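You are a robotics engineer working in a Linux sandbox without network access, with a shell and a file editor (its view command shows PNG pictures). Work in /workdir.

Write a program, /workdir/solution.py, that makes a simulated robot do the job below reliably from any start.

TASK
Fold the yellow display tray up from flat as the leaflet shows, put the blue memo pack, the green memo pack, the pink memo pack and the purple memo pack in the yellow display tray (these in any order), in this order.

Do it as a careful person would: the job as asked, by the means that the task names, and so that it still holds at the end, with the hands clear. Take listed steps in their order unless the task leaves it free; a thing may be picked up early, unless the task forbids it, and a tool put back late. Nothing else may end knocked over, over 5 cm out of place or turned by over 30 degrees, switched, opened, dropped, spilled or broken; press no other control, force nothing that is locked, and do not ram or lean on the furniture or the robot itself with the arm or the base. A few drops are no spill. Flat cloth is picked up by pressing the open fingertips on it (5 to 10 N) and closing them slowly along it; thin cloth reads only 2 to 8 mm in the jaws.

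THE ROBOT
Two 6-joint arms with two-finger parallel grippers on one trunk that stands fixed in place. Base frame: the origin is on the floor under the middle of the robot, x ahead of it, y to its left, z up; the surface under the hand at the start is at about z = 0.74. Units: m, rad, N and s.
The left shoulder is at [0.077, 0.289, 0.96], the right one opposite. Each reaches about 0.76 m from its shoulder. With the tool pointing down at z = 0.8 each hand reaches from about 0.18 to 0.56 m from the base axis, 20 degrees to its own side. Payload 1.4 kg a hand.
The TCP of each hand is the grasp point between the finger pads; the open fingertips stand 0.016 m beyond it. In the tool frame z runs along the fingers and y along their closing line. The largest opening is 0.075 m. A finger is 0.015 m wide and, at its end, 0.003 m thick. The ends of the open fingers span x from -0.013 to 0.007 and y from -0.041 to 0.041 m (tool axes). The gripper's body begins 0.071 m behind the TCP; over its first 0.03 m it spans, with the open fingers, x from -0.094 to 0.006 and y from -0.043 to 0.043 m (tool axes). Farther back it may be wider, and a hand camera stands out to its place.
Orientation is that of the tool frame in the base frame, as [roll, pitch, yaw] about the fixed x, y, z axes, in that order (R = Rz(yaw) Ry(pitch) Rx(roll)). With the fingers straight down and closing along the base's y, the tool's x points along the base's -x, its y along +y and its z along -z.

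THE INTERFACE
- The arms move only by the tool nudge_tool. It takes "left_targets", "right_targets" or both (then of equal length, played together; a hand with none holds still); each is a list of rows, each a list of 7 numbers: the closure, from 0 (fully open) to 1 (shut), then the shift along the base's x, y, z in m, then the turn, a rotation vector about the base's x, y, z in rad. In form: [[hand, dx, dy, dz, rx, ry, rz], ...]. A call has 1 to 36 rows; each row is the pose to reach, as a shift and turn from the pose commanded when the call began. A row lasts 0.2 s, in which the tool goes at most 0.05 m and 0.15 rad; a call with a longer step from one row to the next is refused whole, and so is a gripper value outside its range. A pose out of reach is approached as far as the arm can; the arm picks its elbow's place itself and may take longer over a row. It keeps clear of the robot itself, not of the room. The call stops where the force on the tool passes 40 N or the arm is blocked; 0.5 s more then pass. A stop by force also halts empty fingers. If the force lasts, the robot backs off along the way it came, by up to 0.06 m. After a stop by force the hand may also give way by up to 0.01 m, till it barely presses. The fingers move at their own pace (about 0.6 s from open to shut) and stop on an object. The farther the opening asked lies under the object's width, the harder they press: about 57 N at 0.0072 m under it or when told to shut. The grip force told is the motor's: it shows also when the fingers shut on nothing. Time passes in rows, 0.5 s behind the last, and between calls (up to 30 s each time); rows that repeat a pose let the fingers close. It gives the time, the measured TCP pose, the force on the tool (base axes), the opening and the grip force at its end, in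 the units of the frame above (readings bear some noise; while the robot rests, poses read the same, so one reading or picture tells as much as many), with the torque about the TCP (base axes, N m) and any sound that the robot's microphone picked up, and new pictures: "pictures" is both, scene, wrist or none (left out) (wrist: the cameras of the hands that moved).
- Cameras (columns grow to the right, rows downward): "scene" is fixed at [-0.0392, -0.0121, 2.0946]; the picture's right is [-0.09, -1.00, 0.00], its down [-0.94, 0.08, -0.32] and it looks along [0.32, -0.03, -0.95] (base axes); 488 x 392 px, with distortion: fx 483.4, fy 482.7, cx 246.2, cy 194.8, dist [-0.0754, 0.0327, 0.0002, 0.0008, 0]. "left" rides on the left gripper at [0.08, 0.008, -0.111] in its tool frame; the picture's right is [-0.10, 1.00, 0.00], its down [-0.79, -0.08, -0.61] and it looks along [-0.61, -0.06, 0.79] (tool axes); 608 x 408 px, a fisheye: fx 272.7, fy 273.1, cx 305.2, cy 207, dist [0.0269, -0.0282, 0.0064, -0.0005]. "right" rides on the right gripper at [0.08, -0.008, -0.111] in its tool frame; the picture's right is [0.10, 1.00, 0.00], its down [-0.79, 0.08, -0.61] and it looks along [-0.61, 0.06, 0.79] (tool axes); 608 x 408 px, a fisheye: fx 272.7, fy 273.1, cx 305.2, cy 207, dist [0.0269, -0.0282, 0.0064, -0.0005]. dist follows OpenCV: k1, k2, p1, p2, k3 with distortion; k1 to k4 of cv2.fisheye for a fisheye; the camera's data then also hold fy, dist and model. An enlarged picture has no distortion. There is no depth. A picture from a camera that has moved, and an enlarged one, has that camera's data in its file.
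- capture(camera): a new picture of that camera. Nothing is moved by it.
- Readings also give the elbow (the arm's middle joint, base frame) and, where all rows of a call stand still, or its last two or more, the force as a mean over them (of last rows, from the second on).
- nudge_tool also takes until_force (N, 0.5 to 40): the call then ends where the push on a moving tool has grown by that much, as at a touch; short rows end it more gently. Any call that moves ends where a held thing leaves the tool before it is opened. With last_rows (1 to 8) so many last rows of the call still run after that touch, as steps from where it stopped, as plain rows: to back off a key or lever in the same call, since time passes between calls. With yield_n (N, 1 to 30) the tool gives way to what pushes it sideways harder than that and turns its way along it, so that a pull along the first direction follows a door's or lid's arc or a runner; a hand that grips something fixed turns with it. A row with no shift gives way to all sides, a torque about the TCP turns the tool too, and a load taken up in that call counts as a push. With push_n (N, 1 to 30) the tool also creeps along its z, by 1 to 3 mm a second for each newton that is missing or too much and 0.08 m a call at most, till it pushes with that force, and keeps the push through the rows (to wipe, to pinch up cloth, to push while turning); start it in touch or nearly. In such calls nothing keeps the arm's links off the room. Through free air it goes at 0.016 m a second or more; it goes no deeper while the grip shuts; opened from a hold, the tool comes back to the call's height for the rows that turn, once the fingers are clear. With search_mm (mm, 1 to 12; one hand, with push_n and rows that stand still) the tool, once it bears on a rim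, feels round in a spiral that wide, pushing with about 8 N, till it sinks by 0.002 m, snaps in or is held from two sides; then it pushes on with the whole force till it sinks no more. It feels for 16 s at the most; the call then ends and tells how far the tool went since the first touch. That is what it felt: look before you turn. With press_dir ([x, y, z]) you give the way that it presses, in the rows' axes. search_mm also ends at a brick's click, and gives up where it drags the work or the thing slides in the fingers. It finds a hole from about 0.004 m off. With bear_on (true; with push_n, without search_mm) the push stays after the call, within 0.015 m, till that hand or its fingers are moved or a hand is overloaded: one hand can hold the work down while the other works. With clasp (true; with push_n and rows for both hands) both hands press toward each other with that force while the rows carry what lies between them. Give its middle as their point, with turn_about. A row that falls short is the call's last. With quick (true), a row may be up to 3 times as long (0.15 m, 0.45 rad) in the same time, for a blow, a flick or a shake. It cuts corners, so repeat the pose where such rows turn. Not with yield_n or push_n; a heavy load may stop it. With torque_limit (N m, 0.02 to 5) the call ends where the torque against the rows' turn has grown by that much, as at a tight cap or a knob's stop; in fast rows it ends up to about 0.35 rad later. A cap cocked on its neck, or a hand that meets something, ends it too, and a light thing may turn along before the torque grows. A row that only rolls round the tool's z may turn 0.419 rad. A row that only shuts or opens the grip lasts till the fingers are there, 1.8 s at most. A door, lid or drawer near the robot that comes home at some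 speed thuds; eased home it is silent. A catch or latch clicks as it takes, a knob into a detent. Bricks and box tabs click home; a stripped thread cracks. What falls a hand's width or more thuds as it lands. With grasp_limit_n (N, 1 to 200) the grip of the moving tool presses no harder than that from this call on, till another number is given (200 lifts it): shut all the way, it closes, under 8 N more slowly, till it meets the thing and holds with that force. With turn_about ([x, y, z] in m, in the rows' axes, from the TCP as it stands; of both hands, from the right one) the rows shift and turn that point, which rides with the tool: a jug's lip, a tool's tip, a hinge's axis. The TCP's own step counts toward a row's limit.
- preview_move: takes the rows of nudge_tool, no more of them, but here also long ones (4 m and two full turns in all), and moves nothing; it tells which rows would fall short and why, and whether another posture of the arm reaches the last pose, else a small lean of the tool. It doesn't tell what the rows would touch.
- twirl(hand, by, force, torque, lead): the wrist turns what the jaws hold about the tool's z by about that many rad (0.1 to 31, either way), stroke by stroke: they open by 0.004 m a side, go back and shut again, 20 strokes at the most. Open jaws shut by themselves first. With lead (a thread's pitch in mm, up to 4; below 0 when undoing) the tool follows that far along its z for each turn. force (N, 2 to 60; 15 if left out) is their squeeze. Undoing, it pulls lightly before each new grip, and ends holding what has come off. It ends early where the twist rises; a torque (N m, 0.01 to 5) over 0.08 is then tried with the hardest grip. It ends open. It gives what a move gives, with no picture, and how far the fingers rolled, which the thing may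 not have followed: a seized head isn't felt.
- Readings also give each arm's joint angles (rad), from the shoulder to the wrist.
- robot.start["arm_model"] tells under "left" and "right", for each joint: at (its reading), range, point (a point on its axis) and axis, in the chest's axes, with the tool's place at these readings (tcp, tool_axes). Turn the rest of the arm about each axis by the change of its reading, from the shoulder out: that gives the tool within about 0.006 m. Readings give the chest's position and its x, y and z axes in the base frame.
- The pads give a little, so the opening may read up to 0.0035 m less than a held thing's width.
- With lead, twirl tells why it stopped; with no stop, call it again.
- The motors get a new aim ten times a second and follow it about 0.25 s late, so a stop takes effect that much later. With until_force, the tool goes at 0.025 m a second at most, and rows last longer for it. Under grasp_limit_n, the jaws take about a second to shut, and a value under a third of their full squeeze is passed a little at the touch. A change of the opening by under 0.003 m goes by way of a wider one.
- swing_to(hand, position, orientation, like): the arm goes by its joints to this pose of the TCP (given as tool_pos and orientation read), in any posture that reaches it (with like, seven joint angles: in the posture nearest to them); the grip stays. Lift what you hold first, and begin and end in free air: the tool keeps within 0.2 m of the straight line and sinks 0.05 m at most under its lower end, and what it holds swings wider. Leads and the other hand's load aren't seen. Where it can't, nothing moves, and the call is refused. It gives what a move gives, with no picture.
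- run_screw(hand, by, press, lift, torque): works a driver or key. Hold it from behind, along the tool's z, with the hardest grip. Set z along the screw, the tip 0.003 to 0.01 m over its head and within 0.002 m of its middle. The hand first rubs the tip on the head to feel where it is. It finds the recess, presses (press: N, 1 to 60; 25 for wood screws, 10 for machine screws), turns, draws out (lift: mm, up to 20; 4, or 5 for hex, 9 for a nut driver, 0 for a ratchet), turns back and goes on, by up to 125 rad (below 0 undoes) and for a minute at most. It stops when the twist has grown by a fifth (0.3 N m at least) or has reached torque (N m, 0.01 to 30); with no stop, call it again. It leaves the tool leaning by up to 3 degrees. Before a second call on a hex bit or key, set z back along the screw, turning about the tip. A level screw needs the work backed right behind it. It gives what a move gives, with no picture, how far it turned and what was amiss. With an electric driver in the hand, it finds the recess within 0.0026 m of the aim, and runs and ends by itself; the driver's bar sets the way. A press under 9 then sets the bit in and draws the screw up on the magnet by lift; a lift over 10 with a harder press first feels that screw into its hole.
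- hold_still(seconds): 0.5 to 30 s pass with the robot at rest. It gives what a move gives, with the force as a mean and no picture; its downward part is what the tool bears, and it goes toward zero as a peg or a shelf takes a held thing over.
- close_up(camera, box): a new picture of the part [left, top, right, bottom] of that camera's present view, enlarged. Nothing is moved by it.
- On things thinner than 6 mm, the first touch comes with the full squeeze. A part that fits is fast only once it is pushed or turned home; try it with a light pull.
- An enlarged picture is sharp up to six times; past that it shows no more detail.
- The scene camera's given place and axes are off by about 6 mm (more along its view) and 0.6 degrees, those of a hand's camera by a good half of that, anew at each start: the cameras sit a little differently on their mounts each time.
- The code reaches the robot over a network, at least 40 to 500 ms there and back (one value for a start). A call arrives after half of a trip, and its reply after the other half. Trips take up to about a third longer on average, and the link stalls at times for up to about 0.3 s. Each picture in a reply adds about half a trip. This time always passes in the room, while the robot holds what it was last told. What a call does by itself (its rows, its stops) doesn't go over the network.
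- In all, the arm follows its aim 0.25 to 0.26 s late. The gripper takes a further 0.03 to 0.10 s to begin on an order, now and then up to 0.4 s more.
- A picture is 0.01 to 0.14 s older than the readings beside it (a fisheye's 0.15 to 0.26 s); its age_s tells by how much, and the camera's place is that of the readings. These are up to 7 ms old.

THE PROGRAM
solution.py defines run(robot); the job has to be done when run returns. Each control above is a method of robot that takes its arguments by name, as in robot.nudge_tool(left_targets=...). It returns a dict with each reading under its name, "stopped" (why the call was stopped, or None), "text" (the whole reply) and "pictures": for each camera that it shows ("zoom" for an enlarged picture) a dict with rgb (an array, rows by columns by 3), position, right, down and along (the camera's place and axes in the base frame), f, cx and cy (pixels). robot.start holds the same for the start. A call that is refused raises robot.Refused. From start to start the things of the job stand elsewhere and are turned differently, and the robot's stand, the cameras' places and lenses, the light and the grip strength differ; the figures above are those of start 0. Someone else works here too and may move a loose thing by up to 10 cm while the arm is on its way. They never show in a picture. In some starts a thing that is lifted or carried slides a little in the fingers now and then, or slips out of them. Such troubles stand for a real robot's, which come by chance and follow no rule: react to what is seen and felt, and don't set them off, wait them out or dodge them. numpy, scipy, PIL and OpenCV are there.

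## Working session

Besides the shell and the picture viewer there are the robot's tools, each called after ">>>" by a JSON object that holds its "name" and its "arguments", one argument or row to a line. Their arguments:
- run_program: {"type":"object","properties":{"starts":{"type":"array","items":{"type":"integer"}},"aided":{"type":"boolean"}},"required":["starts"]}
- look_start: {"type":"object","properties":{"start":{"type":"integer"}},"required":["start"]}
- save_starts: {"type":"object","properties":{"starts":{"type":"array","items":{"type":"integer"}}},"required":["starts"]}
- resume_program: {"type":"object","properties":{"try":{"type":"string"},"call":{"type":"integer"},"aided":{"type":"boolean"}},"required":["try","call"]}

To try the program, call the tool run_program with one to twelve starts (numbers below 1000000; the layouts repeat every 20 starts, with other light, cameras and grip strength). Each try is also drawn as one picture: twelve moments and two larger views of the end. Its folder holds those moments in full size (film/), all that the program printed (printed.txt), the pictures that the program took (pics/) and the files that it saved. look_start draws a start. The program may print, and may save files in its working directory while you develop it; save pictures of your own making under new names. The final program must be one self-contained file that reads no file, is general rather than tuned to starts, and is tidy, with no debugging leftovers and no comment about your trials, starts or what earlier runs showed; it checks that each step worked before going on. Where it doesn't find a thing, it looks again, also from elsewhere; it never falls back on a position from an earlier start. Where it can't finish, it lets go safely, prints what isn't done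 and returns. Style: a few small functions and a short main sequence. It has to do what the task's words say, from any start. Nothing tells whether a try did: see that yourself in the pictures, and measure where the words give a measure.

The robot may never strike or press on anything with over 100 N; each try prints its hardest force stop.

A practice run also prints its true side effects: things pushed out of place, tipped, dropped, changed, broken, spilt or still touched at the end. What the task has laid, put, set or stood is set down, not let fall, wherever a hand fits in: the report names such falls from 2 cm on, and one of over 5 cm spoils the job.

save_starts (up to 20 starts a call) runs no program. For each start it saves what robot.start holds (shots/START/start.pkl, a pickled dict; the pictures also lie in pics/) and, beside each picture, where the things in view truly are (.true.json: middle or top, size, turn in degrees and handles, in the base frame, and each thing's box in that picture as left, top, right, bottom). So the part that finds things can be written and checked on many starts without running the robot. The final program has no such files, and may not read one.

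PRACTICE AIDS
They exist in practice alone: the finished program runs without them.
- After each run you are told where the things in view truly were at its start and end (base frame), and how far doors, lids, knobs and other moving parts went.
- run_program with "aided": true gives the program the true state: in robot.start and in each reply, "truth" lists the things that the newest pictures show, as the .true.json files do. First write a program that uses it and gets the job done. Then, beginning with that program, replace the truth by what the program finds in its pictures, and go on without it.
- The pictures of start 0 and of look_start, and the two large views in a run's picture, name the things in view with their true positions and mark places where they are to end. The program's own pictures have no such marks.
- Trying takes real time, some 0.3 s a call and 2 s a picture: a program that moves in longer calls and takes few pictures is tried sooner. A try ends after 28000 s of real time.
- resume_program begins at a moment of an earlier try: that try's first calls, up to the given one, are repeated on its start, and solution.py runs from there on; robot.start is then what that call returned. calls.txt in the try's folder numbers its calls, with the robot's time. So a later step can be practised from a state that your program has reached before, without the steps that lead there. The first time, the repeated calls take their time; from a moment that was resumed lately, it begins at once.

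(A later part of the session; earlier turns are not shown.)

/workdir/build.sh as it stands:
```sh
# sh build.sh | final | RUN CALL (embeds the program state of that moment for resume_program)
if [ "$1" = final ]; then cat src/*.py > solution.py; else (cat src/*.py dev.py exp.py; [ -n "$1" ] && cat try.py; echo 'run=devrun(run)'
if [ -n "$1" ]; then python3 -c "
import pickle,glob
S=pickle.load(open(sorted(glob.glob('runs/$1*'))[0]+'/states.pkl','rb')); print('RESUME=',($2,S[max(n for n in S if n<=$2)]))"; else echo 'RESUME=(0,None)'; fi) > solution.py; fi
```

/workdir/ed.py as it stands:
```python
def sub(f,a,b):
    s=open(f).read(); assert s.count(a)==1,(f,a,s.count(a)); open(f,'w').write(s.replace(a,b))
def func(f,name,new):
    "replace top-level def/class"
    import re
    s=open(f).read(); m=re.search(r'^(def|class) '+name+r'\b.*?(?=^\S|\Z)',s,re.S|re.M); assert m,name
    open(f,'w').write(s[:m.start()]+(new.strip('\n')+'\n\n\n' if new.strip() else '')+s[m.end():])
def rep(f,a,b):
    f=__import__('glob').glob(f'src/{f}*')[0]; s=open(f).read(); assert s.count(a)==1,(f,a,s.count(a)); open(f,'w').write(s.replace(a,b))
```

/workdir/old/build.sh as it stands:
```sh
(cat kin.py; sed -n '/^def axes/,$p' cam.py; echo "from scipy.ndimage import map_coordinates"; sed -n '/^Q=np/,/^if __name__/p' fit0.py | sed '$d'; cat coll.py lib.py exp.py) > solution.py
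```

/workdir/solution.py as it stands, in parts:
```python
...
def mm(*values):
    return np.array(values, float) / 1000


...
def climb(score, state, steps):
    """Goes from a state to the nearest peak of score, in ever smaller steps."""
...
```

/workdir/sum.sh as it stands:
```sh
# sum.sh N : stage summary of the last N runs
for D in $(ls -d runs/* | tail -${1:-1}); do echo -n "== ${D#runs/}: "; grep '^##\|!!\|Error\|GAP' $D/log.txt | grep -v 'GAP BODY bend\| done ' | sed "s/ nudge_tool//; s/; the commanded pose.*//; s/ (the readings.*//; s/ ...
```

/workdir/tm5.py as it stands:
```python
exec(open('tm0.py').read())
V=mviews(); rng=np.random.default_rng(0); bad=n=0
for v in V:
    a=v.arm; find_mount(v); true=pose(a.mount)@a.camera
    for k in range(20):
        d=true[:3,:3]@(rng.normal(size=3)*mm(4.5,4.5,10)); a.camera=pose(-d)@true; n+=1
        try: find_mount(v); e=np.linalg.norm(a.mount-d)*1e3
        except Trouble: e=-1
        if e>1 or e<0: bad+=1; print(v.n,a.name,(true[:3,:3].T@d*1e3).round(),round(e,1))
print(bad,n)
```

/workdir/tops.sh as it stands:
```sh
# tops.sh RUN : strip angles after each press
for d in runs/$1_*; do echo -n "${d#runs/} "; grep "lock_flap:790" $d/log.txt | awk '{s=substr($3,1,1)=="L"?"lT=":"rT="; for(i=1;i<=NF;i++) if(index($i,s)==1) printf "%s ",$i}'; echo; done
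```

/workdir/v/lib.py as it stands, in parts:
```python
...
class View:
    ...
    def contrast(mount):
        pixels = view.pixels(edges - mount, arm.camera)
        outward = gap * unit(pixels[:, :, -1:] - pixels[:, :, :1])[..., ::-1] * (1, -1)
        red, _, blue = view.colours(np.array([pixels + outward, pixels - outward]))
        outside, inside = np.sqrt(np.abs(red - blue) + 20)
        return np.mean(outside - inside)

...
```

```bash
cd /workdir && PYTHONPATH=. python3 - <<'E'
from ed import rep
rep('3','''    def contrast(mount):''','''    def contrast(mount, gap=1.5):''')
rep('3','''    arm, mount = view.arm, np.zeros(3)
''','''    arm = view.arm
''')
rep('3','''    for gap in (12, 6, 3, 1.5):
        mount = climb(contrast, mount, mm(2, 2, 2))
''','''    guesses = np.mgrid[-21:22:3, -12:13:2, -24:25:3].reshape(3, -1).T / 1000
    mount = climb(contrast, max(guesses, key=lambda guess: contrast(guess, 3)), mm(2, 2, 2))
''')
rep('5','np.array([1, -1, 3, -4, 7]), 1)','np.array([1, -1.5, 4, 7, -4, 10]), 1)')
rep('5','count >= 3:','count >= 4:')
E
sed -i 's/range(20)/range(4)/' tm5.py; time timeout 500 python3 tm5.py | tail -30; sh build.sh; grep -n "key(inward, 50" solution.py; cat dry.py | head -40
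```

```text
105 left [-17.   1.  -0.] 29.7
27 left [ 3. -0. 11.] 5.8
2 216
785:            move({arm: [key(inward, 50, 6, 35)] * 4}, 6)
# dry.py home_x [slack wall] : offline reach/gap check of the fold
import sys,json,pickle,os
os.system('cat src/*.py dev.py > v/lib.py'); os.chdir('v'); RESUME=(0,None); exec(compile(open('lib.py').read(),'v/lib.py','exec')); os.chdir('..')
n=10
class Fake:
    Refused=KeyError
    def __init__(s):
        s.start=pickle.load(open(f'shots/{n}/start.pkl','rb')); s.r=dict(s.start,text='clock',stopped=None)
    def nudge_tool(s,**kw):
        for a in ARMS:
            if a.name+'_targets' not in kw: continue
            q=ST['plan'][a];T=a.forward(q)[0]; s.r[a.name+'_tool_pos']=T[:3,3]; s.r[a.name+'_orientation']=Rotation.from_matrix(T[:3,:3]).as_euler('xyz'); s.r[a.name+'_joint angles']=np.insert(q,2,0); s.r[a.name+'_grip_width']=0.075*(1-kw[a.name+'_targets'][-1][0])
        return s.r
    def capture(s,**kw): return s.r
def expect(c,t):
    if not c and 'reach' in t: ST['far']=ST.get('far',set())|{[f.name for f in traceback.extract_stack()][-5]}
def look(*a): pass
def blank_ready(*a): return True
ST['fake']=1; robot=Spy(Fake()); arms=L,R=Arm(robot,LEFT),Arm(robot,RIGHT); L.other,R.other=R,L; tray=Tray(); Tray.find=lambda *a:None
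tray.place=tray.home=np.array([float(sys.argv[1]),0,0]); slack=int((sys.argv+[1])[2])
def go(step,*a): step(arms,tray,*a); let_go(arms); survey(arms,tray)
survey(arms,tray)
if slack==2:
    for p in ((.369,-.019,20),(.412,-.182,23),(.364,.115,15),(.328,.114,-14),(.387,.013,27),(.447,.046,-20),(.307,-.121,-19),(.474,-.104,28),(.338,-.1,-10)):
        tray.place=np.r_[p[:2],np.radians(p[2])]; say('GAP --',p); go(slide_blank); go(hands_found); tray.home[0]=.36
elif slack:
    go(walls_up); tray.angles['wall',slack]=56
    def slack_wall(t): return slack
    for e in(RIGHT,LEFT): go(ears_in,e); tray.angles['wall',slack]=56
    for e in(LEFT,RIGHT): go(flap_up,e)
    for e in(LEFT,RIGHT): go(end_closed,e)
else:
    for x,y,t in((.21,-.38,0),(.22,-.25,0),(.24,-.52,0),(.71,-.2,0),(.7,-.43,0),(.45,-.15,0),(.3,-.3,0),(.3,-.55,-.6),(.3,-.55,.9),(.3,-.55,1.1),(.52,-.3,1.9),(.52,-.3,1.7),(.44,-.55,0)):
        F=on_table(x,y,t); say('GAP --',x,y,t)
        def pack_in(v,c): return 3,F
        p,V=find_packs(arms)
        if graspable(R,tray,{'pink':F},'pink'): pick_pack(R,p,'pink'); lay_pack(R,tray,(41 if t>1 else -41,-47))
        else: slide_pack(R,p,'pink',np.array([.4,-.4,.74]))
        let_go(arms); survey(arms,tray)
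T=open('v/log.txt').read()
real	1m44.098s
user	1m42.801s
sys	0m0.163s
```

```bash
cd /workdir && PYTHONPATH=. python3 - <<'E'
from ed import rep
rep('3','''    guesses = np.mgrid[-21:22:3, -12:13:2, -24:25:3].reshape(3, -1).T / 1000
    mount = climb(contrast, max(guesses, key=lambda guess: contrast(guess, 3)), mm(2, 2, 2))
''','''    guesses = sorted(np.mgrid[-20:21:4, -12:13:3, -24:25:4].reshape(3, -1).T / 1000, key=lambda at: -contrast(at, 4))
    mount = max((climb(contrast, guess, mm(2, 2, 2)) for guess in guesses[:8]), key=contrast)
''')
E
sed -i 's/range(4)/range(6)/' tm5.py; time timeout 500 python3 tm5.py | tail -30; sh build.sh; grep -n "key(inward, 50" solution.py; sed -i 's/lock_flap:790/lock_flap:785/' tops.sh
```

```text
119 right [-17.   1.  -0.] 16.7
1 324
785:            move({arm: [key(inward, 50, 6, 35)] * 4}, 6)
real	1m26.214s
user	1m25.501s
sys	0m0.187s
```

>>> {"name": "run_program", "arguments": {
  "starts": [206,216,213,214,200,201,203,204],
  "aided": true
}}

```text
start 206: the program ran to its end; ended at 1071 s after 380 calls; force stops 0; side effects: none; picture: runs/074_start206/film.png
truly, at the start (base frame, m): yellow display tray middle [0.412, -0.182, 0.741], turned 113.0 degrees; blue memo pack middle [0.422, 0.198, 0.754], turned 139.0 degrees; yellow display tray inside top [0.408, -0.184, 0.743], turned 113.0 degrees; green memo pack middle [0.627, 0.207, 0.754], turned -144.0 degrees; pink memo pack middle [0.508, -0.473, 0.754], turned 4.0 degrees; purple memo pack middle [0.695, -0.434, 0.754], turned 37.0 degrees; yellow display tray right inner wall middle [0.334, -0.002, 0.741], turned to 0.0 degrees (shut 90.0, open 0.0); yellow display tray right wall top middle [0.344, -0.026, 0.741], turned to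 0.0 degrees (shut 90.0, open 0.0); yellow display tray right outer wall middle [0.355, -0.052, 0.741], turned to 0.0 degrees (shut 90.0, open 0.0); yellow display tray right back ear middle [0.237, -0.084, 0.741], turned to 0.0 degrees (shut 90.0, open 0.0); yellow display tray left back ear middle [0.364, -0.377, 0.741], turned to 0.0 degrees (shut 90.0, open 0.0); yellow display tray right front ear middle [0.46, 0.013, 0.741], turned to 0.0 degrees (shut 90.0, open 0.0); yellow display tray back wall middle [0.299, -0.231, 0.741], turned to 0.0 degrees (shut 90.0, open 0.0); yellow display tray left outer wall middle [0.468, -0.313, 0.741], turned to 0.0 degrees (shut 90.0, open 0.0); yellow display tray left wall top middle [0.479, -0.338, 0.741], turned to 0.0 degrees (shut 90.0, open 0.0); yellow display tray left inner wall middle [0.49, -0.363, 0.741], turned to 0.0 degrees (shut 90.0, open 0.0)
truly, at the end (base frame, m): yellow display tray middle [0.368, 0.003, 0.741], turned 91.0 degrees; blue memo pack middle [0.408, 0.06, 0.757], turned 1.0 degrees; yellow display tray inside top [0.364, 0.003, 0.743], turned 91.0 degrees; green memo pack middle [0.328, 0.057, 0.757], turned -178.0 degrees; pink memo pack middle [0.409, -0.049, 0.757], turned -179.0 degrees; purple memo pack middle [0.328, -0.05, 0.757], turned -179.0 degrees; yellow display tray right wall top middle [0.366, 0.119, 0.79], turned to 88.7 degrees (shut 90.0, open 0.0); yellow display tray left wall top middle [0.37, -0.112, 0.79], turned to 89.1 degrees (shut 90.0, open 0.0); yellow display tray right outer wall middle [0.366, 0.122, 0.766], turned to 89.4 degrees (shut 90.0, open 0.0); yellow display tray right front ear middle [0.42, 0.12, 0.765], turned to 89.7 degrees (shut 90.0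, open 0.0); yellow display tray right inner wall middle [0.366, 0.115, 0.766], turned to 90.4 degrees (shut 90.0, open 0.0); yellow display tray right back ear middle [0.31, 0.117, 0.767], turned to 89.7 degrees (shut 90.0, open 0.0); yellow display tray left outer wall middle [0.37, -0.115, 0.766], turned to 89.4 degrees (shut 90.0, open 0.0); yellow display tray left front ear middle [0.424, -0.111, 0.765], turned to 89.7 degrees (shut 90.0, open 0.0); yellow display tray left inner wall middle [0.37, -0.108, 0.766], turned to 90.1 degrees (shut 90.0, open 0.0); yellow display tray left back ear middle [0.314, -0.113, 0.767], turned to 89.7 degrees (shut 90.0, open 0.0)
truly, parts that move: yellow display tray right inner wall turns from 90 (shut) to 0 (open) degrees: 0 at the start, 0 to 110 on the way, 90.4 at the end; yellow display tray right wall top turns from 90 (shut) to 0 (open) degrees: 0 at the start, -0.1 to 99.8 on the way, 88.7 at the end; yellow display tray right outer wall turns from 90 (shut) to 0 (open) degrees: 0 at the start, 0 to 91.1 on the way, 89.4 at the end; yellow display tray right back ear turns from 90 (shut) to 0 (open) degrees: 0 at the start, -11 to 145.5 on the way, 89.7 at the end; yellow display tray left back ear turns from 90 (shut) to 0 (open) degrees: 0 at the start, -11 to 143.7 on the way, 89.7 at the end; yellow display tray right front ear turns from 90 (shut) to 0 (open) degrees: 0 at the start, 0 to 156.4 on the way, 89.7 at the end; yellow display tray back wall turns from 90 (shut) to 0 (open) degrees: 0 at the start, 0 to 137.2 on the way, 86 at the end; yellow display tray left outer wall turns from 90 (shut) to 0 (open) degrees: 0 at the start, -0.1 to 90.9 on the way, 89.4 at the end

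start 216: the program ran to its end; ended at 1059 s after 364 calls; force stops 0; side effects: none; picture: runs/074_start216/film.png
truly, at the start (base frame, m): yellow display tray middle [0.447, 0.046, 0.741], turned -110.0 degrees; blue memo pack middle [0.389, 0.402, 0.754], turned 148.0 degrees; yellow display tray inside top [0.451, 0.045, 0.743], turned -110.0 degrees; green memo pack middle [0.572, 0.364, 0.754], turned 176.0 degrees; pink memo pack middle [0.42, -0.288, 0.754], turned 175.0 degrees; purple memo pack middle [0.597, -0.352, 0.754], turned 61.0 degrees; yellow display tray right front ear middle [0.278, -0.063, 0.741], turned to 0.0 degrees (shut 90.0, open 0.0); yellow display tray right inner wall middle [0.38, -0.139, 0.741], turned to 0.0 degrees (shut 90.0, open 0.0); yellow display tray right wall top middle [0.389, -0.113, 0.741], turned to 0.0 degrees (shut 90.0, open 0.0); yellow display tray right outer wall middle [0.398, -0.088, 0.741], turned to 0.0 degrees (shut 90.0, open 0.0); yellow display tray front wall middle [0.331, 0.088, 0.741], turned to 0.0 degrees (shut 90.0, open 0.0); yellow display tray left front ear middle [0.387, 0.238, 0.741], turned to 0.0 degrees (shut 90.0, open 0.0); yellow display tray right back ear middle [0.507, -0.145, 0.741], turned to 0.0 degrees (shut 90.0, open 0.0); yellow display tray left outer wall middle [0.495, 0.181, 0.741], turned to 0.0 degrees (shut 90.0, open 0.0); yellow display tray left wall top middle [0.505, 0.206, 0.741], turned to 0.0 degrees (shut 90.0, open 0.0); yellow display tray left inner wall middle [0.514, 0.232, 0.741], turned to 0.0 degrees (shut 90.0, open 0.0)
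truly, at the end (base frame, m): yellow display tray middle [0.372, -0.001, 0.741], turned -91.0 degrees; blue memo pack middle [0.416, 0.05, 0.757], turned -2.0 degrees; yellow display tray inside top [0.376, -0.001, 0.743], turned -91.0 degrees; green memo pack middle [0.339, 0.05, 0.757], turned -1.0 degrees; pink memo pack middle [0.412, -0.052, 0.757], turned 180.0 degrees; purple memo pack middle [0.331, -0.053, 0.757], turned 179.0 degrees; yellow display tray left wall top middle [0.374, 0.114, 0.789], turned to 94.4 degrees (shut 90.0, open 0.0); yellow display tray left outer wall middle [0.375, 0.117, 0.766], turned to 89.4 degrees (shut 90.0, open 0.0); yellow display tray left back ear middle [0.429, 0.113, 0.765], turned to 89.7 degrees (shut 90.0, open 0.0); yellow display tray right wall top middle [0.37, -0.116, 0.789], turned to 94.9 degrees (shut 90.0, open 0.0); yellow display tray left inner wall middle [0.374, 0.11, 0.765], turned to 84.7 degrees (shut 90.0, open 0.0); yellow display tray left front ear middle [0.319, 0.115, 0.767], turned to 89.7 degrees (shut 90.0, open 0.0); yellow display tray right outer wall middle [0.37, -0.12, 0.766], turned to 89.4 degrees (shut 90.0, open 0.0); yellow display tray right back ear middle [0.424, -0.117, 0.765], turned to 89.7 degrees (shut 90.0, open 0.0); yellow display tray right inner wall middle [0.37, -0.112, 0.765], turned to 84.3 degrees (shut 90.0, open 0.0); yellow display tray right front ear middle [0.314, -0.115, 0.767], turned to 89.7 degrees (shut 90.0, open 0.0)
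truly, parts that move: yellow display tray right front ear turns from 90 (shut) to 0 (open) degrees: 0 at the start, -5.6 to 146 on the way, 89.7 at the end; yellow display tray right inner wall turns from 90 (shut) to 0 (open) degrees: 0 at the start, -0.1 to 109.5 on the way, 84.3 at the end; yellow display tray right wall top turns from 90 (shut) to 0 (open) degrees: 0 at the start, -0.2 to 99 on the way, 94.9 at the end; yellow display tray right outer wall turns from 90 (shut) to 0 (open) degrees: 0 at the start, -1.8 to 90.9 on the way, 89.4 at the end; yellow display tray front wall turns from 90 (shut) to 0 (open) degrees: 0 at the start, 0 to 137.6 on the way, 86.1 at the end; yellow display tray left front ear turns from 90 (shut) to 0 (open) degrees: 0 at the start, -5.6 to 144.6 on the way, 89.7 at the end; yellow display tray right back ear turns from 90 (shut) to 0 (open) degrees: 0 at the start, -1.8 to 144.9 on the way, 89.7 at the end; yellow display tray left outer wall turns from 90 (shut) to 0 (open) degrees: 0 at the start, 0 to 90.8 on the way, 89.4 at the end

start 213: the program ran to its end; ended at 1069 s after 405 calls; force stops 3, the hardest at 40 N; side effects: none; picture: runs/074_start213/film.png
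truly, at the start (base frame, m): yellow display tray middle [0.34, -0.095, 0.741], turned -93.0 degrees; blue memo pack middle [0.216, 0.253, 0.754], turned -63.0 degrees; yellow display tray inside top [0.344, -0.095, 0.743], turned -93.0 degrees; green memo pack middle [0.412, 0.216, 0.754], turned 27.0 degrees; pink memo pack middle [0.252, -0.363, 0.754], turned 63.0 degrees; purple memo pack middle [0.506, -0.39, 0.754], turned 173.0 degrees; yellow display tray right inner wall middle [0.33, -0.292, 0.741], turned to 0.0 degrees (shut 90.0, open 0.0); yellow display tray right wall top middle [0.331, -0.265, 0.741], turned to 0.0 degrees (shut 90.0, open 0.0); yellow display tray right outer wall middle [0.333, -0.237, 0.741], turned to 0.0 degrees (shut 90.0, open 0.0); yellow display tray left front ear middle [0.227, 0.071, 0.741], turned to 0.0 degrees (shut 90.0, open 0.0); yellow display tray left outer wall middle [0.348, 0.047, 0.741], turned to 0.0 degrees (shut 90.0, open 0.0); yellow display tray left wall top middle [0.349, 0.075, 0.741], turned to 0.0 degrees (shut 90.0, open 0.0); yellow display tray left inner wall middle [0.351, 0.101, 0.741], turned to 0.0 degrees (shut 90.0, open 0.0); yellow display tray right back ear middle [0.453, -0.261, 0.741], turned to 0.0 degrees (shut 90.0, open 0.0); yellow display tray front wall middle [0.217, -0.088, 0.741], turned to 0.0 degrees (shut 90.0, open 0.0); yellow display tray right front ear middle [0.21, -0.248, 0.741], turned to 0.0 degrees (shut 90.0, open 0.0)
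truly, at the end (base frame, m): yellow display tray middle [0.35, 0.004, 0.741], turned -88.0 degrees; blue memo pack middle [0.388, 0.058, 0.757], turned -178.0 degrees; yellow display tray inside top [0.354, 0.004, 0.743], turned -88.0 degrees; green memo pack middle [0.309, 0.058, 0.757], turned 1.0 degrees; pink memo pack middle [0.391, -0.047, 0.757], turned -177.0 degrees; purple memo pack middle [0.309, -0.051, 0.757], turned -178.0 degrees; yellow display tray left wall top middle [0.347, 0.119, 0.789], turned to 94.7 degrees (shut 90.0, open 0.0); yellow display tray left back ear middle [0.402, 0.12, 0.766], turned to 89.7 degrees (shut 90.0, open 0.0); yellow display tray right wall top middle [0.353, -0.112, 0.79], turned to 88.3 degrees (shut 90.0, open 0.0); yellow display tray left outer wall middle [0.347, 0.122, 0.766], turned to 89.4 degrees (shut 90.0, open 0.0); yellow display tray left inner wall middle [0.347, 0.115, 0.765], turned to 84.4 degrees (shut 90.0, open 0.0); yellow display tray right outer wall middle [0.353, -0.115, 0.766], turned to 89.4 degrees (shut 90.0, open 0.0); yellow display tray right back ear middle [0.408, -0.11, 0.766], turned to 89.7 degrees (shut 90.0, open 0.0); yellow display tray left front ear middle [0.291, 0.117, 0.767], turned to 89.7 degrees (shut 90.0, open 0.0); yellow display tray right inner wall middle [0.353, -0.108, 0.766], turned to 90.9 degrees (shut 90.0, open 0.0); yellow display tray right front ear middle [0.297, -0.113, 0.767], turned to 89.7 degrees (shut 90.0, open 0.0)
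truly, parts that move: yellow display tray right inner wall turns from 90 (shut) to 0 (open) degrees: 0 at the start, 0 to 109 on the way, 90.9 at the end; yellow display tray right wall top turns from 90 (shut) to 0 (open) degrees: 0 at the start, -0.3 to 99.1 on the way, 88.3 at the end; yellow display tray right outer wall turns from 90 (shut) to 0 (open) degrees: 0 at the start, 0 to 92.1 on the way, 89.4 at the end; yellow display tray left front ear turns from 90 (shut) to 0 (open) degrees: 0 at the start, -6.8 to 146.6 on the way, 89.7 at the end; yellow display tray left outer wall turns from 90 (shut) to 0 (open) degrees: 0 at the start, 0 to 91.2 on the way, 89.4 at the end; yellow display tray left wall top turns from 90 (shut) to 0 (open) degrees: 0 at the start, -0.3 to 99.6 on the way, 94.7 at the end; yellow display tray left inner wall turns from 90 (shut) to 0 (open) degrees: 0 at the start, 0 to 109.7 on the way, 84.4 at the end; yellow display tray right back ear turns from 90 (shut) to 0 (open) degrees: 0 at the start, -0.1 to 149.2 on the way, 89.7 at the end

start 214: the program ran to its end; ended at 1074 s after 386 calls; force stops 3, the hardest at 40 N; side effects: none; picture: runs/074_start214/film.png
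truly, at the start (base frame, m): yellow display tray middle [0.366, -0.047, 0.741], turned -86.0 degrees; blue memo pack middle [0.229, 0.263, 0.754], turned 170.0 degrees; yellow display tray inside top [0.37, -0.046, 0.743], turned -86.0 degrees; green memo pack middle [0.359, 0.269, 0.754], turned -1.0 degrees; pink memo pack middle [0.38, -0.482, 0.754], turned -112.0 degrees; purple memo pack middle [0.214, -0.38, 0.754], turned 129.0 degrees; yellow display tray right outer wall middle [0.375, -0.189, 0.741], turned to 0.0 degrees (shut 90.0, open 0.0); yellow display tray right wall top middle [0.377, -0.216, 0.741], turned to 0.0 degrees (shut 90.0, open 0.0); yellow display tray right inner wall middle [0.379, -0.243, 0.741], turned to 0.0 degrees (shut 90.0, open 0.0); yellow display tray right front ear middle [0.255, -0.214, 0.741], turned to 0.0 degrees (shut 90.0, open 0.0); yellow display tray left front ear middle [0.233, 0.105, 0.741], turned to 0.0 degrees (shut 90.0, open 0.0); yellow display tray left outer wall middle [0.356, 0.096, 0.741], turned to 0.0 degrees (shut 90.0, open 0.0); yellow display tray right back ear middle [0.498, -0.198, 0.741], turned to 0.0 degrees (shut 90.0, open 0.0); yellow display tray front wall middle [0.243, -0.055, 0.741], turned to 0.0 degrees (shut 90.0, open 0.0); yellow display tray left wall top middle [0.354, 0.123, 0.741], turned to 0.0 degrees (shut 90.0, open 0.0); yellow display tray left inner wall middle [0.352, 0.15, 0.741], turned to 0.0 degrees (shut 90.0, open 0.0)
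truly, at the end (base frame, m): yellow display tray middle [0.36, 0.009, 0.741], turned -89.0 degrees; blue memo pack middle [0.4, 0.064, 0.757], turned 1.0 degrees; yellow display tray inside top [0.364, 0.009, 0.743], turned -89.0 degrees; green memo pack middle [0.321, 0.063, 0.757], turned 0.0 degrees; pink memo pack middle [0.401, -0.043, 0.757], turned 1.0 degrees; purple memo pack middle [0.32, -0.047, 0.757], turned -179.0 degrees; yellow display tray left wall top middle [0.358, 0.124, 0.789], turned to 94.6 degrees (shut 90.0, open 0.0); yellow display tray right wall top middle [0.362, -0.106, 0.789], turned to 93.4 degrees (shut 90.0, open 0.0); yellow display tray left outer wall middle [0.358, 0.128, 0.766], turned to 89.4 degrees (shut 90.0, open 0.0); yellow display tray left back ear middle [0.412, 0.125, 0.765], turned to 89.7 degrees (shut 90.0, open 0.0); yellow display tray left inner wall middle [0.358, 0.12, 0.765], turned to 84.5 degrees (shut 90.0, open 0.0); yellow display tray right outer wall middle [0.362, -0.11, 0.766], turned to 89.4 degrees (shut 90.0, open 0.0); yellow display tray right back ear middle [0.417, -0.105, 0.765], turned to 89.7 degrees (shut 90.0, open 0.0); yellow display tray left front ear middle [0.302, 0.123, 0.767], turned to 89.7 degrees (shut 90.0, open 0.0); yellow display tray right inner wall middle [0.362, -0.102, 0.766], turned to 85.8 degrees (shut 90.0, open 0.0); yellow display tray right front ear middle [0.306, -0.107, 0.767], turned to 89.7 degrees (shut 90.0, open 0.0)
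truly, parts that move: yellow display tray right outer wall turns from 90 (shut) to 0 (open) degrees: 0 at the start, 0 to 91.3 on the way, 89.4 at the end; yellow display tray right wall top turns from 90 (shut) to 0 (open) degrees: 0 at the start, -0.4 to 98.9 on the way, 93.4 at the end; yellow display tray right inner wall turns from 90 (shut) to 0 (open) degrees: 0 at the start, 0 to 108.1 on the way, 85.8 at the end; yellow display tray right front ear turns from 90 (shut) to 0 (open) degrees: 0 at the start, -2.4 to 140.7 on the way, 89.7 at the end; yellow display tray left front ear turns from 90 (shut) to 0 (open) degrees: 0 at the start, -2.4 to 148.1 on the way, 89.7 at the end; yellow display tray left outer wall turns from 90 (shut) to 0 (open) degrees: 0 at the start, 0 to 91.6 on the way, 89.4 at the end; yellow display tray right back ear turns from 90 (shut) to 0 (open) degrees: 0 at the start, -0.1 to 154.3 on the way, 89.7 at the end; yellow display tray front wall turns from 90 (shut) to 0 (open) degrees: 0 at the start, 0 to 134.3 on the way, 86 at the end

start 200: the program ran to its end; ended at 915 s after 348 calls; force stops 0; side effects: none; picture: runs/074_start200/film.png
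truly, at the start (base frame, m): yellow display tray middle [0.369, -0.019, 0.741], turned -70.0 degrees; blue memo pack middle [0.377, 0.279, 0.754], turned 156.0 degrees; yellow display tray inside top [0.373, -0.017, 0.743], turned -70.0 degrees; green memo pack middle [0.497, 0.324, 0.754], turned -128.0 degrees; pink memo pack middle [0.265, -0.342, 0.754], turned 105.0 degrees; purple memo pack middle [0.366, -0.422, 0.754], turned -167.0 degrees; yellow display tray left front ear middle [0.2, 0.089, 0.741], turned to 0.0 degrees (shut 90.0, open 0.0); yellow display tray left outer wall middle [0.32, 0.115, 0.741], turned to 0.0 degrees (shut 90.0, open 0.0); yellow display tray left wall top middle [0.311, 0.141, 0.741], turned to 0.0 degrees (shut 90.0, open 0.0); yellow display tray left inner wall middle [0.301, 0.166, 0.741], turned to 0.0 degrees (shut 90.0, open 0.0); yellow display tray right front ear middle [0.31, -0.211, 0.741], turned to 0.0 degrees (shut 90.0, open 0.0); yellow display tray front wall middle [0.253, -0.061, 0.741], turned to 0.0 degrees (shut 90.0, open 0.0); yellow display tray right outer wall middle [0.418, -0.152, 0.741], turned to 0.0 degrees (shut 90.0, open 0.0); yellow display tray right wall top middle [0.428, -0.178, 0.741], turned to 0.0 degrees (shut 90.0, open 0.0); yellow display tray left back ear middle [0.428, 0.173, 0.741], turned to 0.0 degrees (shut 90.0, open 0.0); yellow display tray right inner wall middle [0.437, -0.203, 0.741], turned to 0.0 degrees (shut 90.0, open 0.0)
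truly, at the end (base frame, m): yellow display tray middle [0.351, 0.001, 0.741], turned -91.0 degrees; blue memo pack middle [0.394, 0.057, 0.757], turned -1.0 degrees; yellow display tray inside top [0.355, 0.001, 0.743], turned -91.0 degrees; green memo pack middle [0.315, 0.059, 0.757], turned 179.0 degrees; pink memo pack middle [0.307, -0.05, 0.757], turned 179.0 degrees; purple memo pack middle [0.389, -0.054, 0.757], turned -1.0 degrees; yellow display tray left wall top middle [0.353, 0.116, 0.789], turned to 94.8 degrees (shut 90.0, open 0.0); yellow display tray left back ear middle [0.407, 0.115, 0.766], turned to 89.7 degrees (shut 90.0, open 0.0); yellow display tray left outer wall middle [0.353, 0.119, 0.766], turned to 89.4 degrees (shut 90.0, open 0.0); yellow display tray right wall top middle [0.348, -0.115, 0.789], turned to 94.9 degrees (shut 90.0, open 0.0); yellow display tray left inner wall middle [0.353, 0.112, 0.765], turned to 84.4 degrees (shut 90.0, open 0.0); yellow display tray left front ear middle [0.297, 0.117, 0.767], turned to 89.7 degrees (shut 90.0, open 0.0); yellow display tray right back ear middle [0.403, -0.115, 0.766], turned to 89.7 degrees (shut 90.0, open 0.0); yellow display tray right outer wall middle [0.348, -0.118, 0.766], turned to 89.4 degrees (shut 90.0, open 0.0); yellow display tray right inner wall middle [0.348, -0.111, 0.765], turned to 84.2 degrees (shut 90.0, open 0.0); yellow display tray right front ear middle [0.293, -0.113, 0.767], turned to 89.7 degrees (shut 90.0, open 0.0)
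truly, parts that move: yellow display tray left front ear turns from 90 (shut) to 0 (open) degrees: 0 at the start, -14.4 to 142.5 on the way, 89.7 at the end; yellow display tray left outer wall turns from 90 (shut) to 0 (open) degrees: 0 at the start, 0 to 90.7 on the way, 89.4 at the end; yellow display tray left wall top turns from 90 (shut) to 0 (open) degrees: 0 at the start, -0.2 to 99.1 on the way, 94.8 at the end; yellow display tray left inner wall turns from 90 (shut) to 0 (open) degrees: 0 at the start, 0 to 108.9 on the way, 84.4 at the end; yellow display tray right front ear turns from 90 (shut) to 0 (open) degrees: 0 at the start, -14.4 to 145.4 on the way, 89.7 at the end; yellow display tray front wall turns from 90 (shut) to 0 (open) degrees: 0 at the start, 0 to 139.6 on the way, 86.1 at the end; yellow display tray right outer wall turns from 90 (shut) to 0 (open) degrees: 0 at the start, 0 to 91.1 on the way, 89.4 at the end; yellow display tray right wall top turns from 90 (shut) to 0 (open) degrees: 0 at the start, -0.3 to 99.9 on the way, 94.9 at the end

start 201: the program ran to its end; ended at 913 s after 346 calls; force stops 1, the hardest at 40 N; side effects: none; picture: runs/074_start201/film.png
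truly, at the start (base frame, m): yellow display tray middle [0.358, -0.041, 0.741], turned -86.0 degrees; blue memo pack middle [0.297, 0.305, 0.754], turned 113.0 degrees; yellow display tray inside top [0.362, -0.04, 0.743], turned -86.0 degrees; green memo pack middle [0.547, 0.327, 0.754], turned 66.0 degrees; pink memo pack middle [0.316, -0.339, 0.754], turned 38.0 degrees; purple memo pack middle [0.487, -0.34, 0.754], turned -24.0 degrees; yellow display tray right outer wall middle [0.369, -0.183, 0.741], turned to 0.0 degrees (shut 90.0, open 0.0); yellow display tray right wall top middle [0.371, -0.21, 0.741], turned to 0.0 degrees (shut 90.0, open 0.0); yellow display tray left outer wall middle [0.347, 0.101, 0.741], turned to 0.0 degrees (shut 90.0, open 0.0); yellow display tray left wall top middle [0.345, 0.129, 0.741], turned to 0.0 degrees (shut 90.0, open 0.0); yellow display tray right inner wall middle [0.373, -0.237, 0.741], turned to 0.0 degrees (shut 90.0, open 0.0); yellow display tray left inner wall middle [0.343, 0.155, 0.741], turned to 0.0 degrees (shut 90.0, open 0.0); yellow display tray left front ear middle [0.224, 0.109, 0.741], turned to 0.0 degrees (shut 90.0, open 0.0); yellow display tray right front ear middle [0.249, -0.21, 0.741], turned to 0.0 degrees (shut 90.0, open 0.0); yellow display tray right back ear middle [0.492, -0.191, 0.741], turned to 0.0 degrees (shut 90.0, open 0.0); yellow display tray left back ear middle [0.467, 0.128, 0.741], turned to 0.0 degrees (shut 90.0, open 0.0)
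truly, at the end (base frame, m): yellow display tray middle [0.36, 0.008, 0.741], turned -90.0 degrees; blue memo pack middle [0.405, 0.062, 0.757], turned 0.0 degrees; yellow display tray inside top [0.364, 0.008, 0.743], turned -90.0 degrees; green memo pack middle [0.323, 0.064, 0.757], turned 0.0 degrees; pink memo pack middle [0.399, -0.041, 0.757], turned 180.0 degrees; purple memo pack middle [0.321, -0.044, 0.757], turned 1.0 degrees; yellow display tray left wall top middle [0.36, 0.123, 0.789], turned to 94.6 degrees (shut 90.0, open 0.0); yellow display tray left outer wall middle [0.36, 0.127, 0.766], turned to 89.4 degrees (shut 90.0, open 0.0); yellow display tray right wall top middle [0.36, -0.107, 0.789], turned to 94.9 degrees (shut 90.0, open 0.0); yellow display tray left back ear middle [0.415, 0.123, 0.765], turned to 89.7 degrees (shut 90.0, open 0.0); yellow display tray left inner wall middle [0.36, 0.12, 0.765], turned to 84.5 degrees (shut 90.0, open 0.0); yellow display tray left front ear middle [0.305, 0.123, 0.767], turned to 89.7 degrees (shut 90.0, open 0.0); yellow display tray right outer wall middle [0.36, -0.11, 0.766], turned to 89.4 degrees (shut 90.0, open 0.0); yellow display tray right back ear middle [0.415, -0.107, 0.765], turned to 89.7 degrees (shut 90.0, open 0.0); yellow display tray right inner wall middle [0.36, -0.103, 0.765], turned to 84.2 degrees (shut 90.0, open 0.0); yellow display tray right front ear middle [0.304, -0.107, 0.767], turned to 89.7 degrees (shut 90.0, open 0.0)
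truly, parts that move: yellow display tray right outer wall turns from 90 (shut) to 0 (open) degrees: 0 at the start, 0 to 92.1 on the way, 89.4 at the end; yellow display tray right wall top turns from 90 (shut) to 0 (open) degrees: 0 at the start, -0.3 to 99.9 on the way, 94.9 at the end; yellow display tray left outer wall turns from 90 (shut) to 0 (open) degrees: 0 at the start, 0 to 90.9 on the way, 89.4 at the end; yellow display tray left wall top turns from 90 (shut) to 0 (open) degrees: 0 at the start, -0.1 to 99.8 on the way, 94.6 at the end; yellow display tray right inner wall turns from 90 (shut) to 0 (open) degrees: 0 at the start, 0 to 107.7 on the way, 84.2 at the end; yellow display tray left inner wall turns from 90 (shut) to 0 (open) degrees: 0 at the start, 0 to 109.9 on the way, 84.5 at the end; yellow display tray left front ear turns from 90 (shut) to 0 (open) degrees: 0 at the start, -7.3 to 143.5 on the way, 89.7 at the end; yellow display tray right front ear turns from 90 (shut) to 0 (open) degrees: 0 at the start, -7.3 to 147.1 on the way, 89.7 at the end

start 203: the program ran to its end; ended at 1087 s after 411 calls; force stops 1, the hardest at 40 N; side effects: none; picture: runs/074_start203/film.png
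truly, at the start (base frame, m): yellow display tray middle [0.361, -0.109, 0.741], turned -77.0 degrees; blue memo pack middle [0.441, 0.338, 0.754], turned 69.0 degrees; yellow display tray inside top [0.365, -0.108, 0.743], turned -77.0 degrees; green memo pack middle [0.562, 0.212, 0.754], turned -101.0 degrees; pink memo pack middle [0.33, -0.443, 0.754], turned 32.0 degrees; purple memo pack middle [0.624, -0.407, 0.754], turned 26.0 degrees; yellow display tray right wall top middle [0.399, -0.275, 0.741], turned to 0.0 degrees (shut 90.0, open 0.0); yellow display tray right outer wall middle [0.393, -0.248, 0.741], turned to 0.0 degrees (shut 90.0, open 0.0); yellow display tray right front ear middle [0.278, -0.292, 0.741], turned to 0.0 degrees (shut 90.0, open 0.0); yellow display tray right inner wall middle [0.405, -0.301, 0.741], turned to 0.0 degrees (shut 90.0, open 0.0); yellow display tray front wall middle [0.241, -0.136, 0.741], turned to 0.0 degrees (shut 90.0, open 0.0); yellow display tray right back ear middle [0.515, -0.238, 0.741], turned to 0.0 degrees (shut 90.0, open 0.0); yellow display tray back wall middle [0.482, -0.082, 0.741], turned to 0.0 degrees (shut 90.0, open 0.0); yellow display tray left outer wall middle [0.33, 0.03, 0.741], turned to 0.0 degrees (shut 90.0, open 0.0); yellow display tray left front ear middle [0.207, 0.02, 0.741], turned to 0.0 degrees (shut 90.0, open 0.0); yellow display tray left wall top middle [0.324, 0.057, 0.741], turned to 0.0 degrees (shut 90.0, open 0.0)
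truly, at the end (base frame, m): yellow display tray middle [0.368, 0.01, 0.741], turned -91.0 degrees; blue memo pack middle [0.413, 0.061, 0.757], turned -1.0 degrees; yellow display tray inside top [0.372, 0.01, 0.743], turned -91.0 degrees; green memo pack middle [0.332, 0.065, 0.757], turned 178.0 degrees; pink memo pack middle [0.407, -0.045, 0.757], turned -179.0 degrees; purple memo pack middle [0.328, -0.044, 0.757], turned 180.0 degrees; yellow display tray left wall top middle [0.37, 0.126, 0.79], turned to 90.4 degrees (shut 90.0, open 0.0); yellow display tray right wall top middle [0.367, -0.105, 0.789], turned to 94.8 degrees (shut 90.0, open 0.0); yellow display tray left outer wall middle [0.37, 0.129, 0.766], turned to 89.4 degrees (shut 90.0, open 0.0); yellow display tray left back ear middle [0.425, 0.125, 0.765], turned to 89.7 degrees (shut 90.0, open 0.0); yellow display tray left inner wall middle [0.37, 0.122, 0.766], turned to 88.8 degrees (shut 90.0, open 0.0); yellow display tray right back ear middle [0.421, -0.106, 0.765], turned to 89.7 degrees (shut 90.0, open 0.0); yellow display tray left front ear middle [0.314, 0.126, 0.767], turned to 89.7 degrees (shut 90.0, open 0.0); yellow display tray right outer wall middle [0.367, -0.108, 0.766], turned to 89.4 degrees (shut 90.0, open 0.0); yellow display tray right inner wall middle [0.367, -0.101, 0.765], turned to 84.3 degrees (shut 90.0, open 0.0); yellow display tray right front ear middle [0.311, -0.104, 0.767], turned to 89.7 degrees (shut 90.0, open 0.0)
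truly, parts that move: yellow display tray right wall top turns from 90 (shut) to 0 (open) degrees: 0 at the start, -0.3 to 98.9 on the way, 94.8 at the end; yellow display tray right outer wall turns from 90 (shut) to 0 (open) degrees: 0 at the start, -2 to 90.9 on the way, 89.4 at the end; yellow display tray right front ear turns from 90 (shut) to 0 (open) degrees: 0 at the start, -5.6 to 149.7 on the way, 89.7 at the end; yellow display tray right inner wall turns from 90 (shut) to 0 (open) degrees: 0 at the start, 0 to 105.7 on the way, 84.3 at the end; yellow display tray front wall turns from 90 (shut) to 0 (open) degrees: 0 at the start, 0 to 135 on the way, 86 at the end; yellow display tray right back ear turns from 90 (shut) to 0 (open) degrees: 0 at the start, -2.2 to 147.6 on the way, 89.7 at the end; yellow display tray back wall turns from 90 (shut) to 0 (open) degrees: 0 at the start, 0 to 126.2 on the way, 89.2 at the end; yellow display tray left outer wall turns from 90 (shut) to 0 (open) degrees: 0 at the start, 0 to 91.2 on the way, 89.4 at the end

start 204: the program ran to its end; ended at 1061 s after 365 calls; force stops 1, the hardest at 40 N; side effects: none; picture: runs/074_start204/film.png
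truly, at the start (base frame, m): yellow display tray middle [0.376, -0.073, 0.741], turned -107.0 degrees; blue memo pack middle [0.28, 0.207, 0.754], turned -105.0 degrees; yellow display tray inside top [0.379, -0.074, 0.743], turned -107.0 degrees; green memo pack middle [0.465, 0.228, 0.754], turned -39.0 degrees; pink memo pack middle [0.328, -0.466, 0.754], turned -138.0 degrees; purple memo pack middle [0.49, -0.456, 0.754], turned 49.0 degrees; yellow display tray left front ear middle [0.307, 0.116, 0.741], turned to 0.0 degrees (shut 90.0, open 0.0); yellow display tray left outer wall middle [0.418, 0.063, 0.741], turned to 0.0 degrees (shut 90.0, open 0.0); yellow display tray left wall top middle [0.426, 0.089, 0.741], turned to 0.0 degrees (shut 90.0, open 0.0); yellow display tray left inner wall middle [0.434, 0.115, 0.741], turned to 0.0 degrees (shut 90.0, open 0.0); yellow display tray front wall middle [0.258, -0.036, 0.741], turned to 0.0 degrees (shut 90.0, open 0.0); yellow display tray right outer wall middle [0.333, -0.209, 0.741], turned to 0.0 degrees (shut 90.0, open 0.0); yellow display tray right wall top middle [0.325, -0.235, 0.741], turned to 0.0 degrees (shut 90.0, open 0.0); yellow display tray right front ear middle [0.212, -0.19, 0.741], turned to 0.0 degrees (shut 90.0, open 0.0); yellow display tray right inner wall middle [0.317, -0.261, 0.741], turned to 0.0 degrees (shut 90.0, open 0.0); yellow display tray left back ear middle [0.539, 0.044, 0.741], turned to 0.0 degrees (shut 90.0, open 0.0)
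truly, at the end (base frame, m): yellow display tray middle [0.367, 0.006, 0.741], turned -87.0 degrees; blue memo pack middle [0.398, 0.066, 0.757], turned -177.0 degrees; yellow display tray inside top [0.371, 0.007, 0.743], turned -87.0 degrees; green memo pack middle [0.324, 0.064, 0.757], turned -178.0 degrees; pink memo pack middle [0.417, -0.04, 0.757], turned 2.0 degrees; purple memo pack middle [0.333, -0.047, 0.757], turned -177.0 degrees; yellow display tray left wall top middle [0.36, 0.122, 0.789], turned to 93.0 degrees (shut 90.0, open 0.0); yellow display tray right wall top middle [0.373, -0.109, 0.789], turned to 94.8 degrees (shut 90.0, open 0.0); yellow display tray left back ear middle [0.415, 0.124, 0.766], turned to 89.7 degrees (shut 90.0, open 0.0); yellow display tray left outer wall middle [0.36, 0.125, 0.766], turned to 89.4 degrees (shut 90.0, open 0.0); yellow display tray left inner wall middle [0.361, 0.118, 0.766], turned to 86.2 degrees (shut 90.0, open 0.0); yellow display tray right outer wall middle [0.373, -0.112, 0.766], turned to 89.4 degrees (shut 90.0, open 0.0); yellow display tray right back ear middle [0.428, -0.106, 0.766], turned to 89.7 degrees (shut 90.0, open 0.0); yellow display tray right inner wall middle [0.373, -0.105, 0.765], turned to 84.3 degrees (shut 90.0, open 0.0); yellow display tray left front ear middle [0.305, 0.118, 0.767], turned to 89.7 degrees (shut 90.0, open 0.0); yellow display tray right front ear middle [0.317, -0.112, 0.767], turned to 89.7 degrees (shut 90.0, open 0.0)
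truly, parts that move: yellow display tray left front ear turns from 90 (shut) to 0 (open) degrees: 0 at the start, -2.7 to 152.3 on the way, 89.7 at the end; yellow display tray left outer wall turns from 90 (shut) to 0 (open) degrees: 0 at the start, 0 to 91.1 on the way, 89.4 at the end; yellow display tray left wall top turns from 90 (shut) to 0 (open) degrees: 0 at the start, -0.2 to 99.5 on the way, 93 at the end; yellow display tray left inner wall turns from 90 (shut) to 0 (open) degrees: 0 at the start, 0 to 109.3 on the way, 86.2 at the end; yellow display tray front wall turns from 90 (shut) to 0 (open) degrees: 0 at the start, 0 to 134.2 on the way, 86 at the end; yellow display tray right outer wall turns from 90 (shut) to 0 (open) degrees: 0 at the start, 0 to 90.8 on the way, 89.4 at the end; yellow display tray right wall top turns from 90 (shut) to 0 (open) degrees: 0 at the start, -0.3 to 98.9 on the way, 94.8 at the end; yellow display tray right front ear turns from 90 (shut) to 0 (open) degrees: 0 at the start, -2.7 to 145.9 on the way, 89.7 at the end
```

```bash
cd /workdir; cp -r src old/src074; sh tops.sh 074; for d in runs/074*; do echo "== $d"; grep -A1 '!!.*force on\|TROUBLE\|Error' $d/log.txt | grep -v '^--\|let_go' | sed 's/; the commanded.*//; s/the force on the tool passed its limit//' | cut -c1-170; done
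```

```text
074_start200 lT=88 lT=95 lT=95 lT=95 rT=92 rT=95 rT=95 rT=95 
074_start201 lT=95 lT=95 lT=95 lT=95 rT=95 rT=95 rT=95 rT=95 
074_start203 lT=70 lT=71 lT=70 lT=71 lT=71 lT=72 lT=80 lT=86 lT=89 lT=91 rT=95 rT=95 rT=95 rT=95 
074_start204 lT=88 lT=88 lT=88 lT=93 rT=80 rT=80 rT=88 rT=95 
074_start206 lT=87 lT=89 lT=89 lT=89 rT=87 rT=89 rT=89 rT=89 
074_start213 lT=94 lT=95 lT=95 lT=95 rT=80 rT=80 rT=80 rT=88 
074_start214 lT=94 lT=95 lT=95 lT=95 rT=86 rT=94 rT=93 rT=93 
074_start216 lT=95 lT=95 lT=95 lT=95 rT=95 rT=95 rT=95 rT=95 
== runs/074_start200
== runs/074_start201
  !! 74 nudge_tool ['stopped in row 6 (right hand):  at 40 N (the readings are from after the stop)
75 lift_wall:647 R[-123 -186 3] e[0 -1 1] F[-1 -0 16] w37.1 T[361 -11 0] 
== runs/074_start203
  !! 76 nudge_tool ['stopped in row 6 (left hand):  at 40 N (the readings are from after the stop)
77 lift_wall:647 R[-120 -186 2] e[3 -1 2] F[-1 2 13] w36.9 T[374 1 0] 
## TROUBLE end_closed Trouble('the tabs did not click')
== runs/074_start204
  !! 131 nudge_tool ['stopped in row 3 (left hand):  at 40 N (the readings are from after the stop)
132 crank:662 R[38 -41 38] e[-9 -1 -3] F[7 1 1] w75.0 T[348 1 -1] fw=79 rfe=-3 lfe=-3 bw=71
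== runs/074_start206
== runs/074_start213
## TROUBLE walls_up Trouble('the ear is not between the fingers')
  !! 101 nudge_tool ['stopped in row 3 (left hand):  at 40 N (the readings are from after the stop)
  !! 120 nudge_tool ['stopped in row 5 (right hand):  at 40 N (the readings are from after the stop)
121 lift_wall:647 L[124 185 1] e[0 -0 1] F[1 -2 12] w37.2 T[357 -9 1] fw=79 rfe=-7 lfe=-7
  !! 211 nudge_tool ['stopped in row 6 (left hand):  at 40 N (the readings are from after the stop)
212 raise_flap:743 R[47 -82 98] e[-3 1 -1] F[-7 -6 0] w40.0 T[346 -1 0] z1 t0 fw=74 rfe=96 lfe=79 rO=92 rT=10 rI=8 bw=81 rbe=102 lbe=80 lO=44
== runs/074_start214
## TROUBLE walls_up Trouble('the ear is not between the fingers')
  !! 101 nudge_tool ['stopped in row 4 (left hand):  at 40 N (the readings are from after the stop)
  !! 102 nudge_tool ['stopped in row 5 (left hand):  at 40 N (the readings are from after the stop)
  !! 140 nudge_tool ['stopped in row 5 (right hand):  at 40 N (the readings are from after the stop)
== runs/074_start216
```

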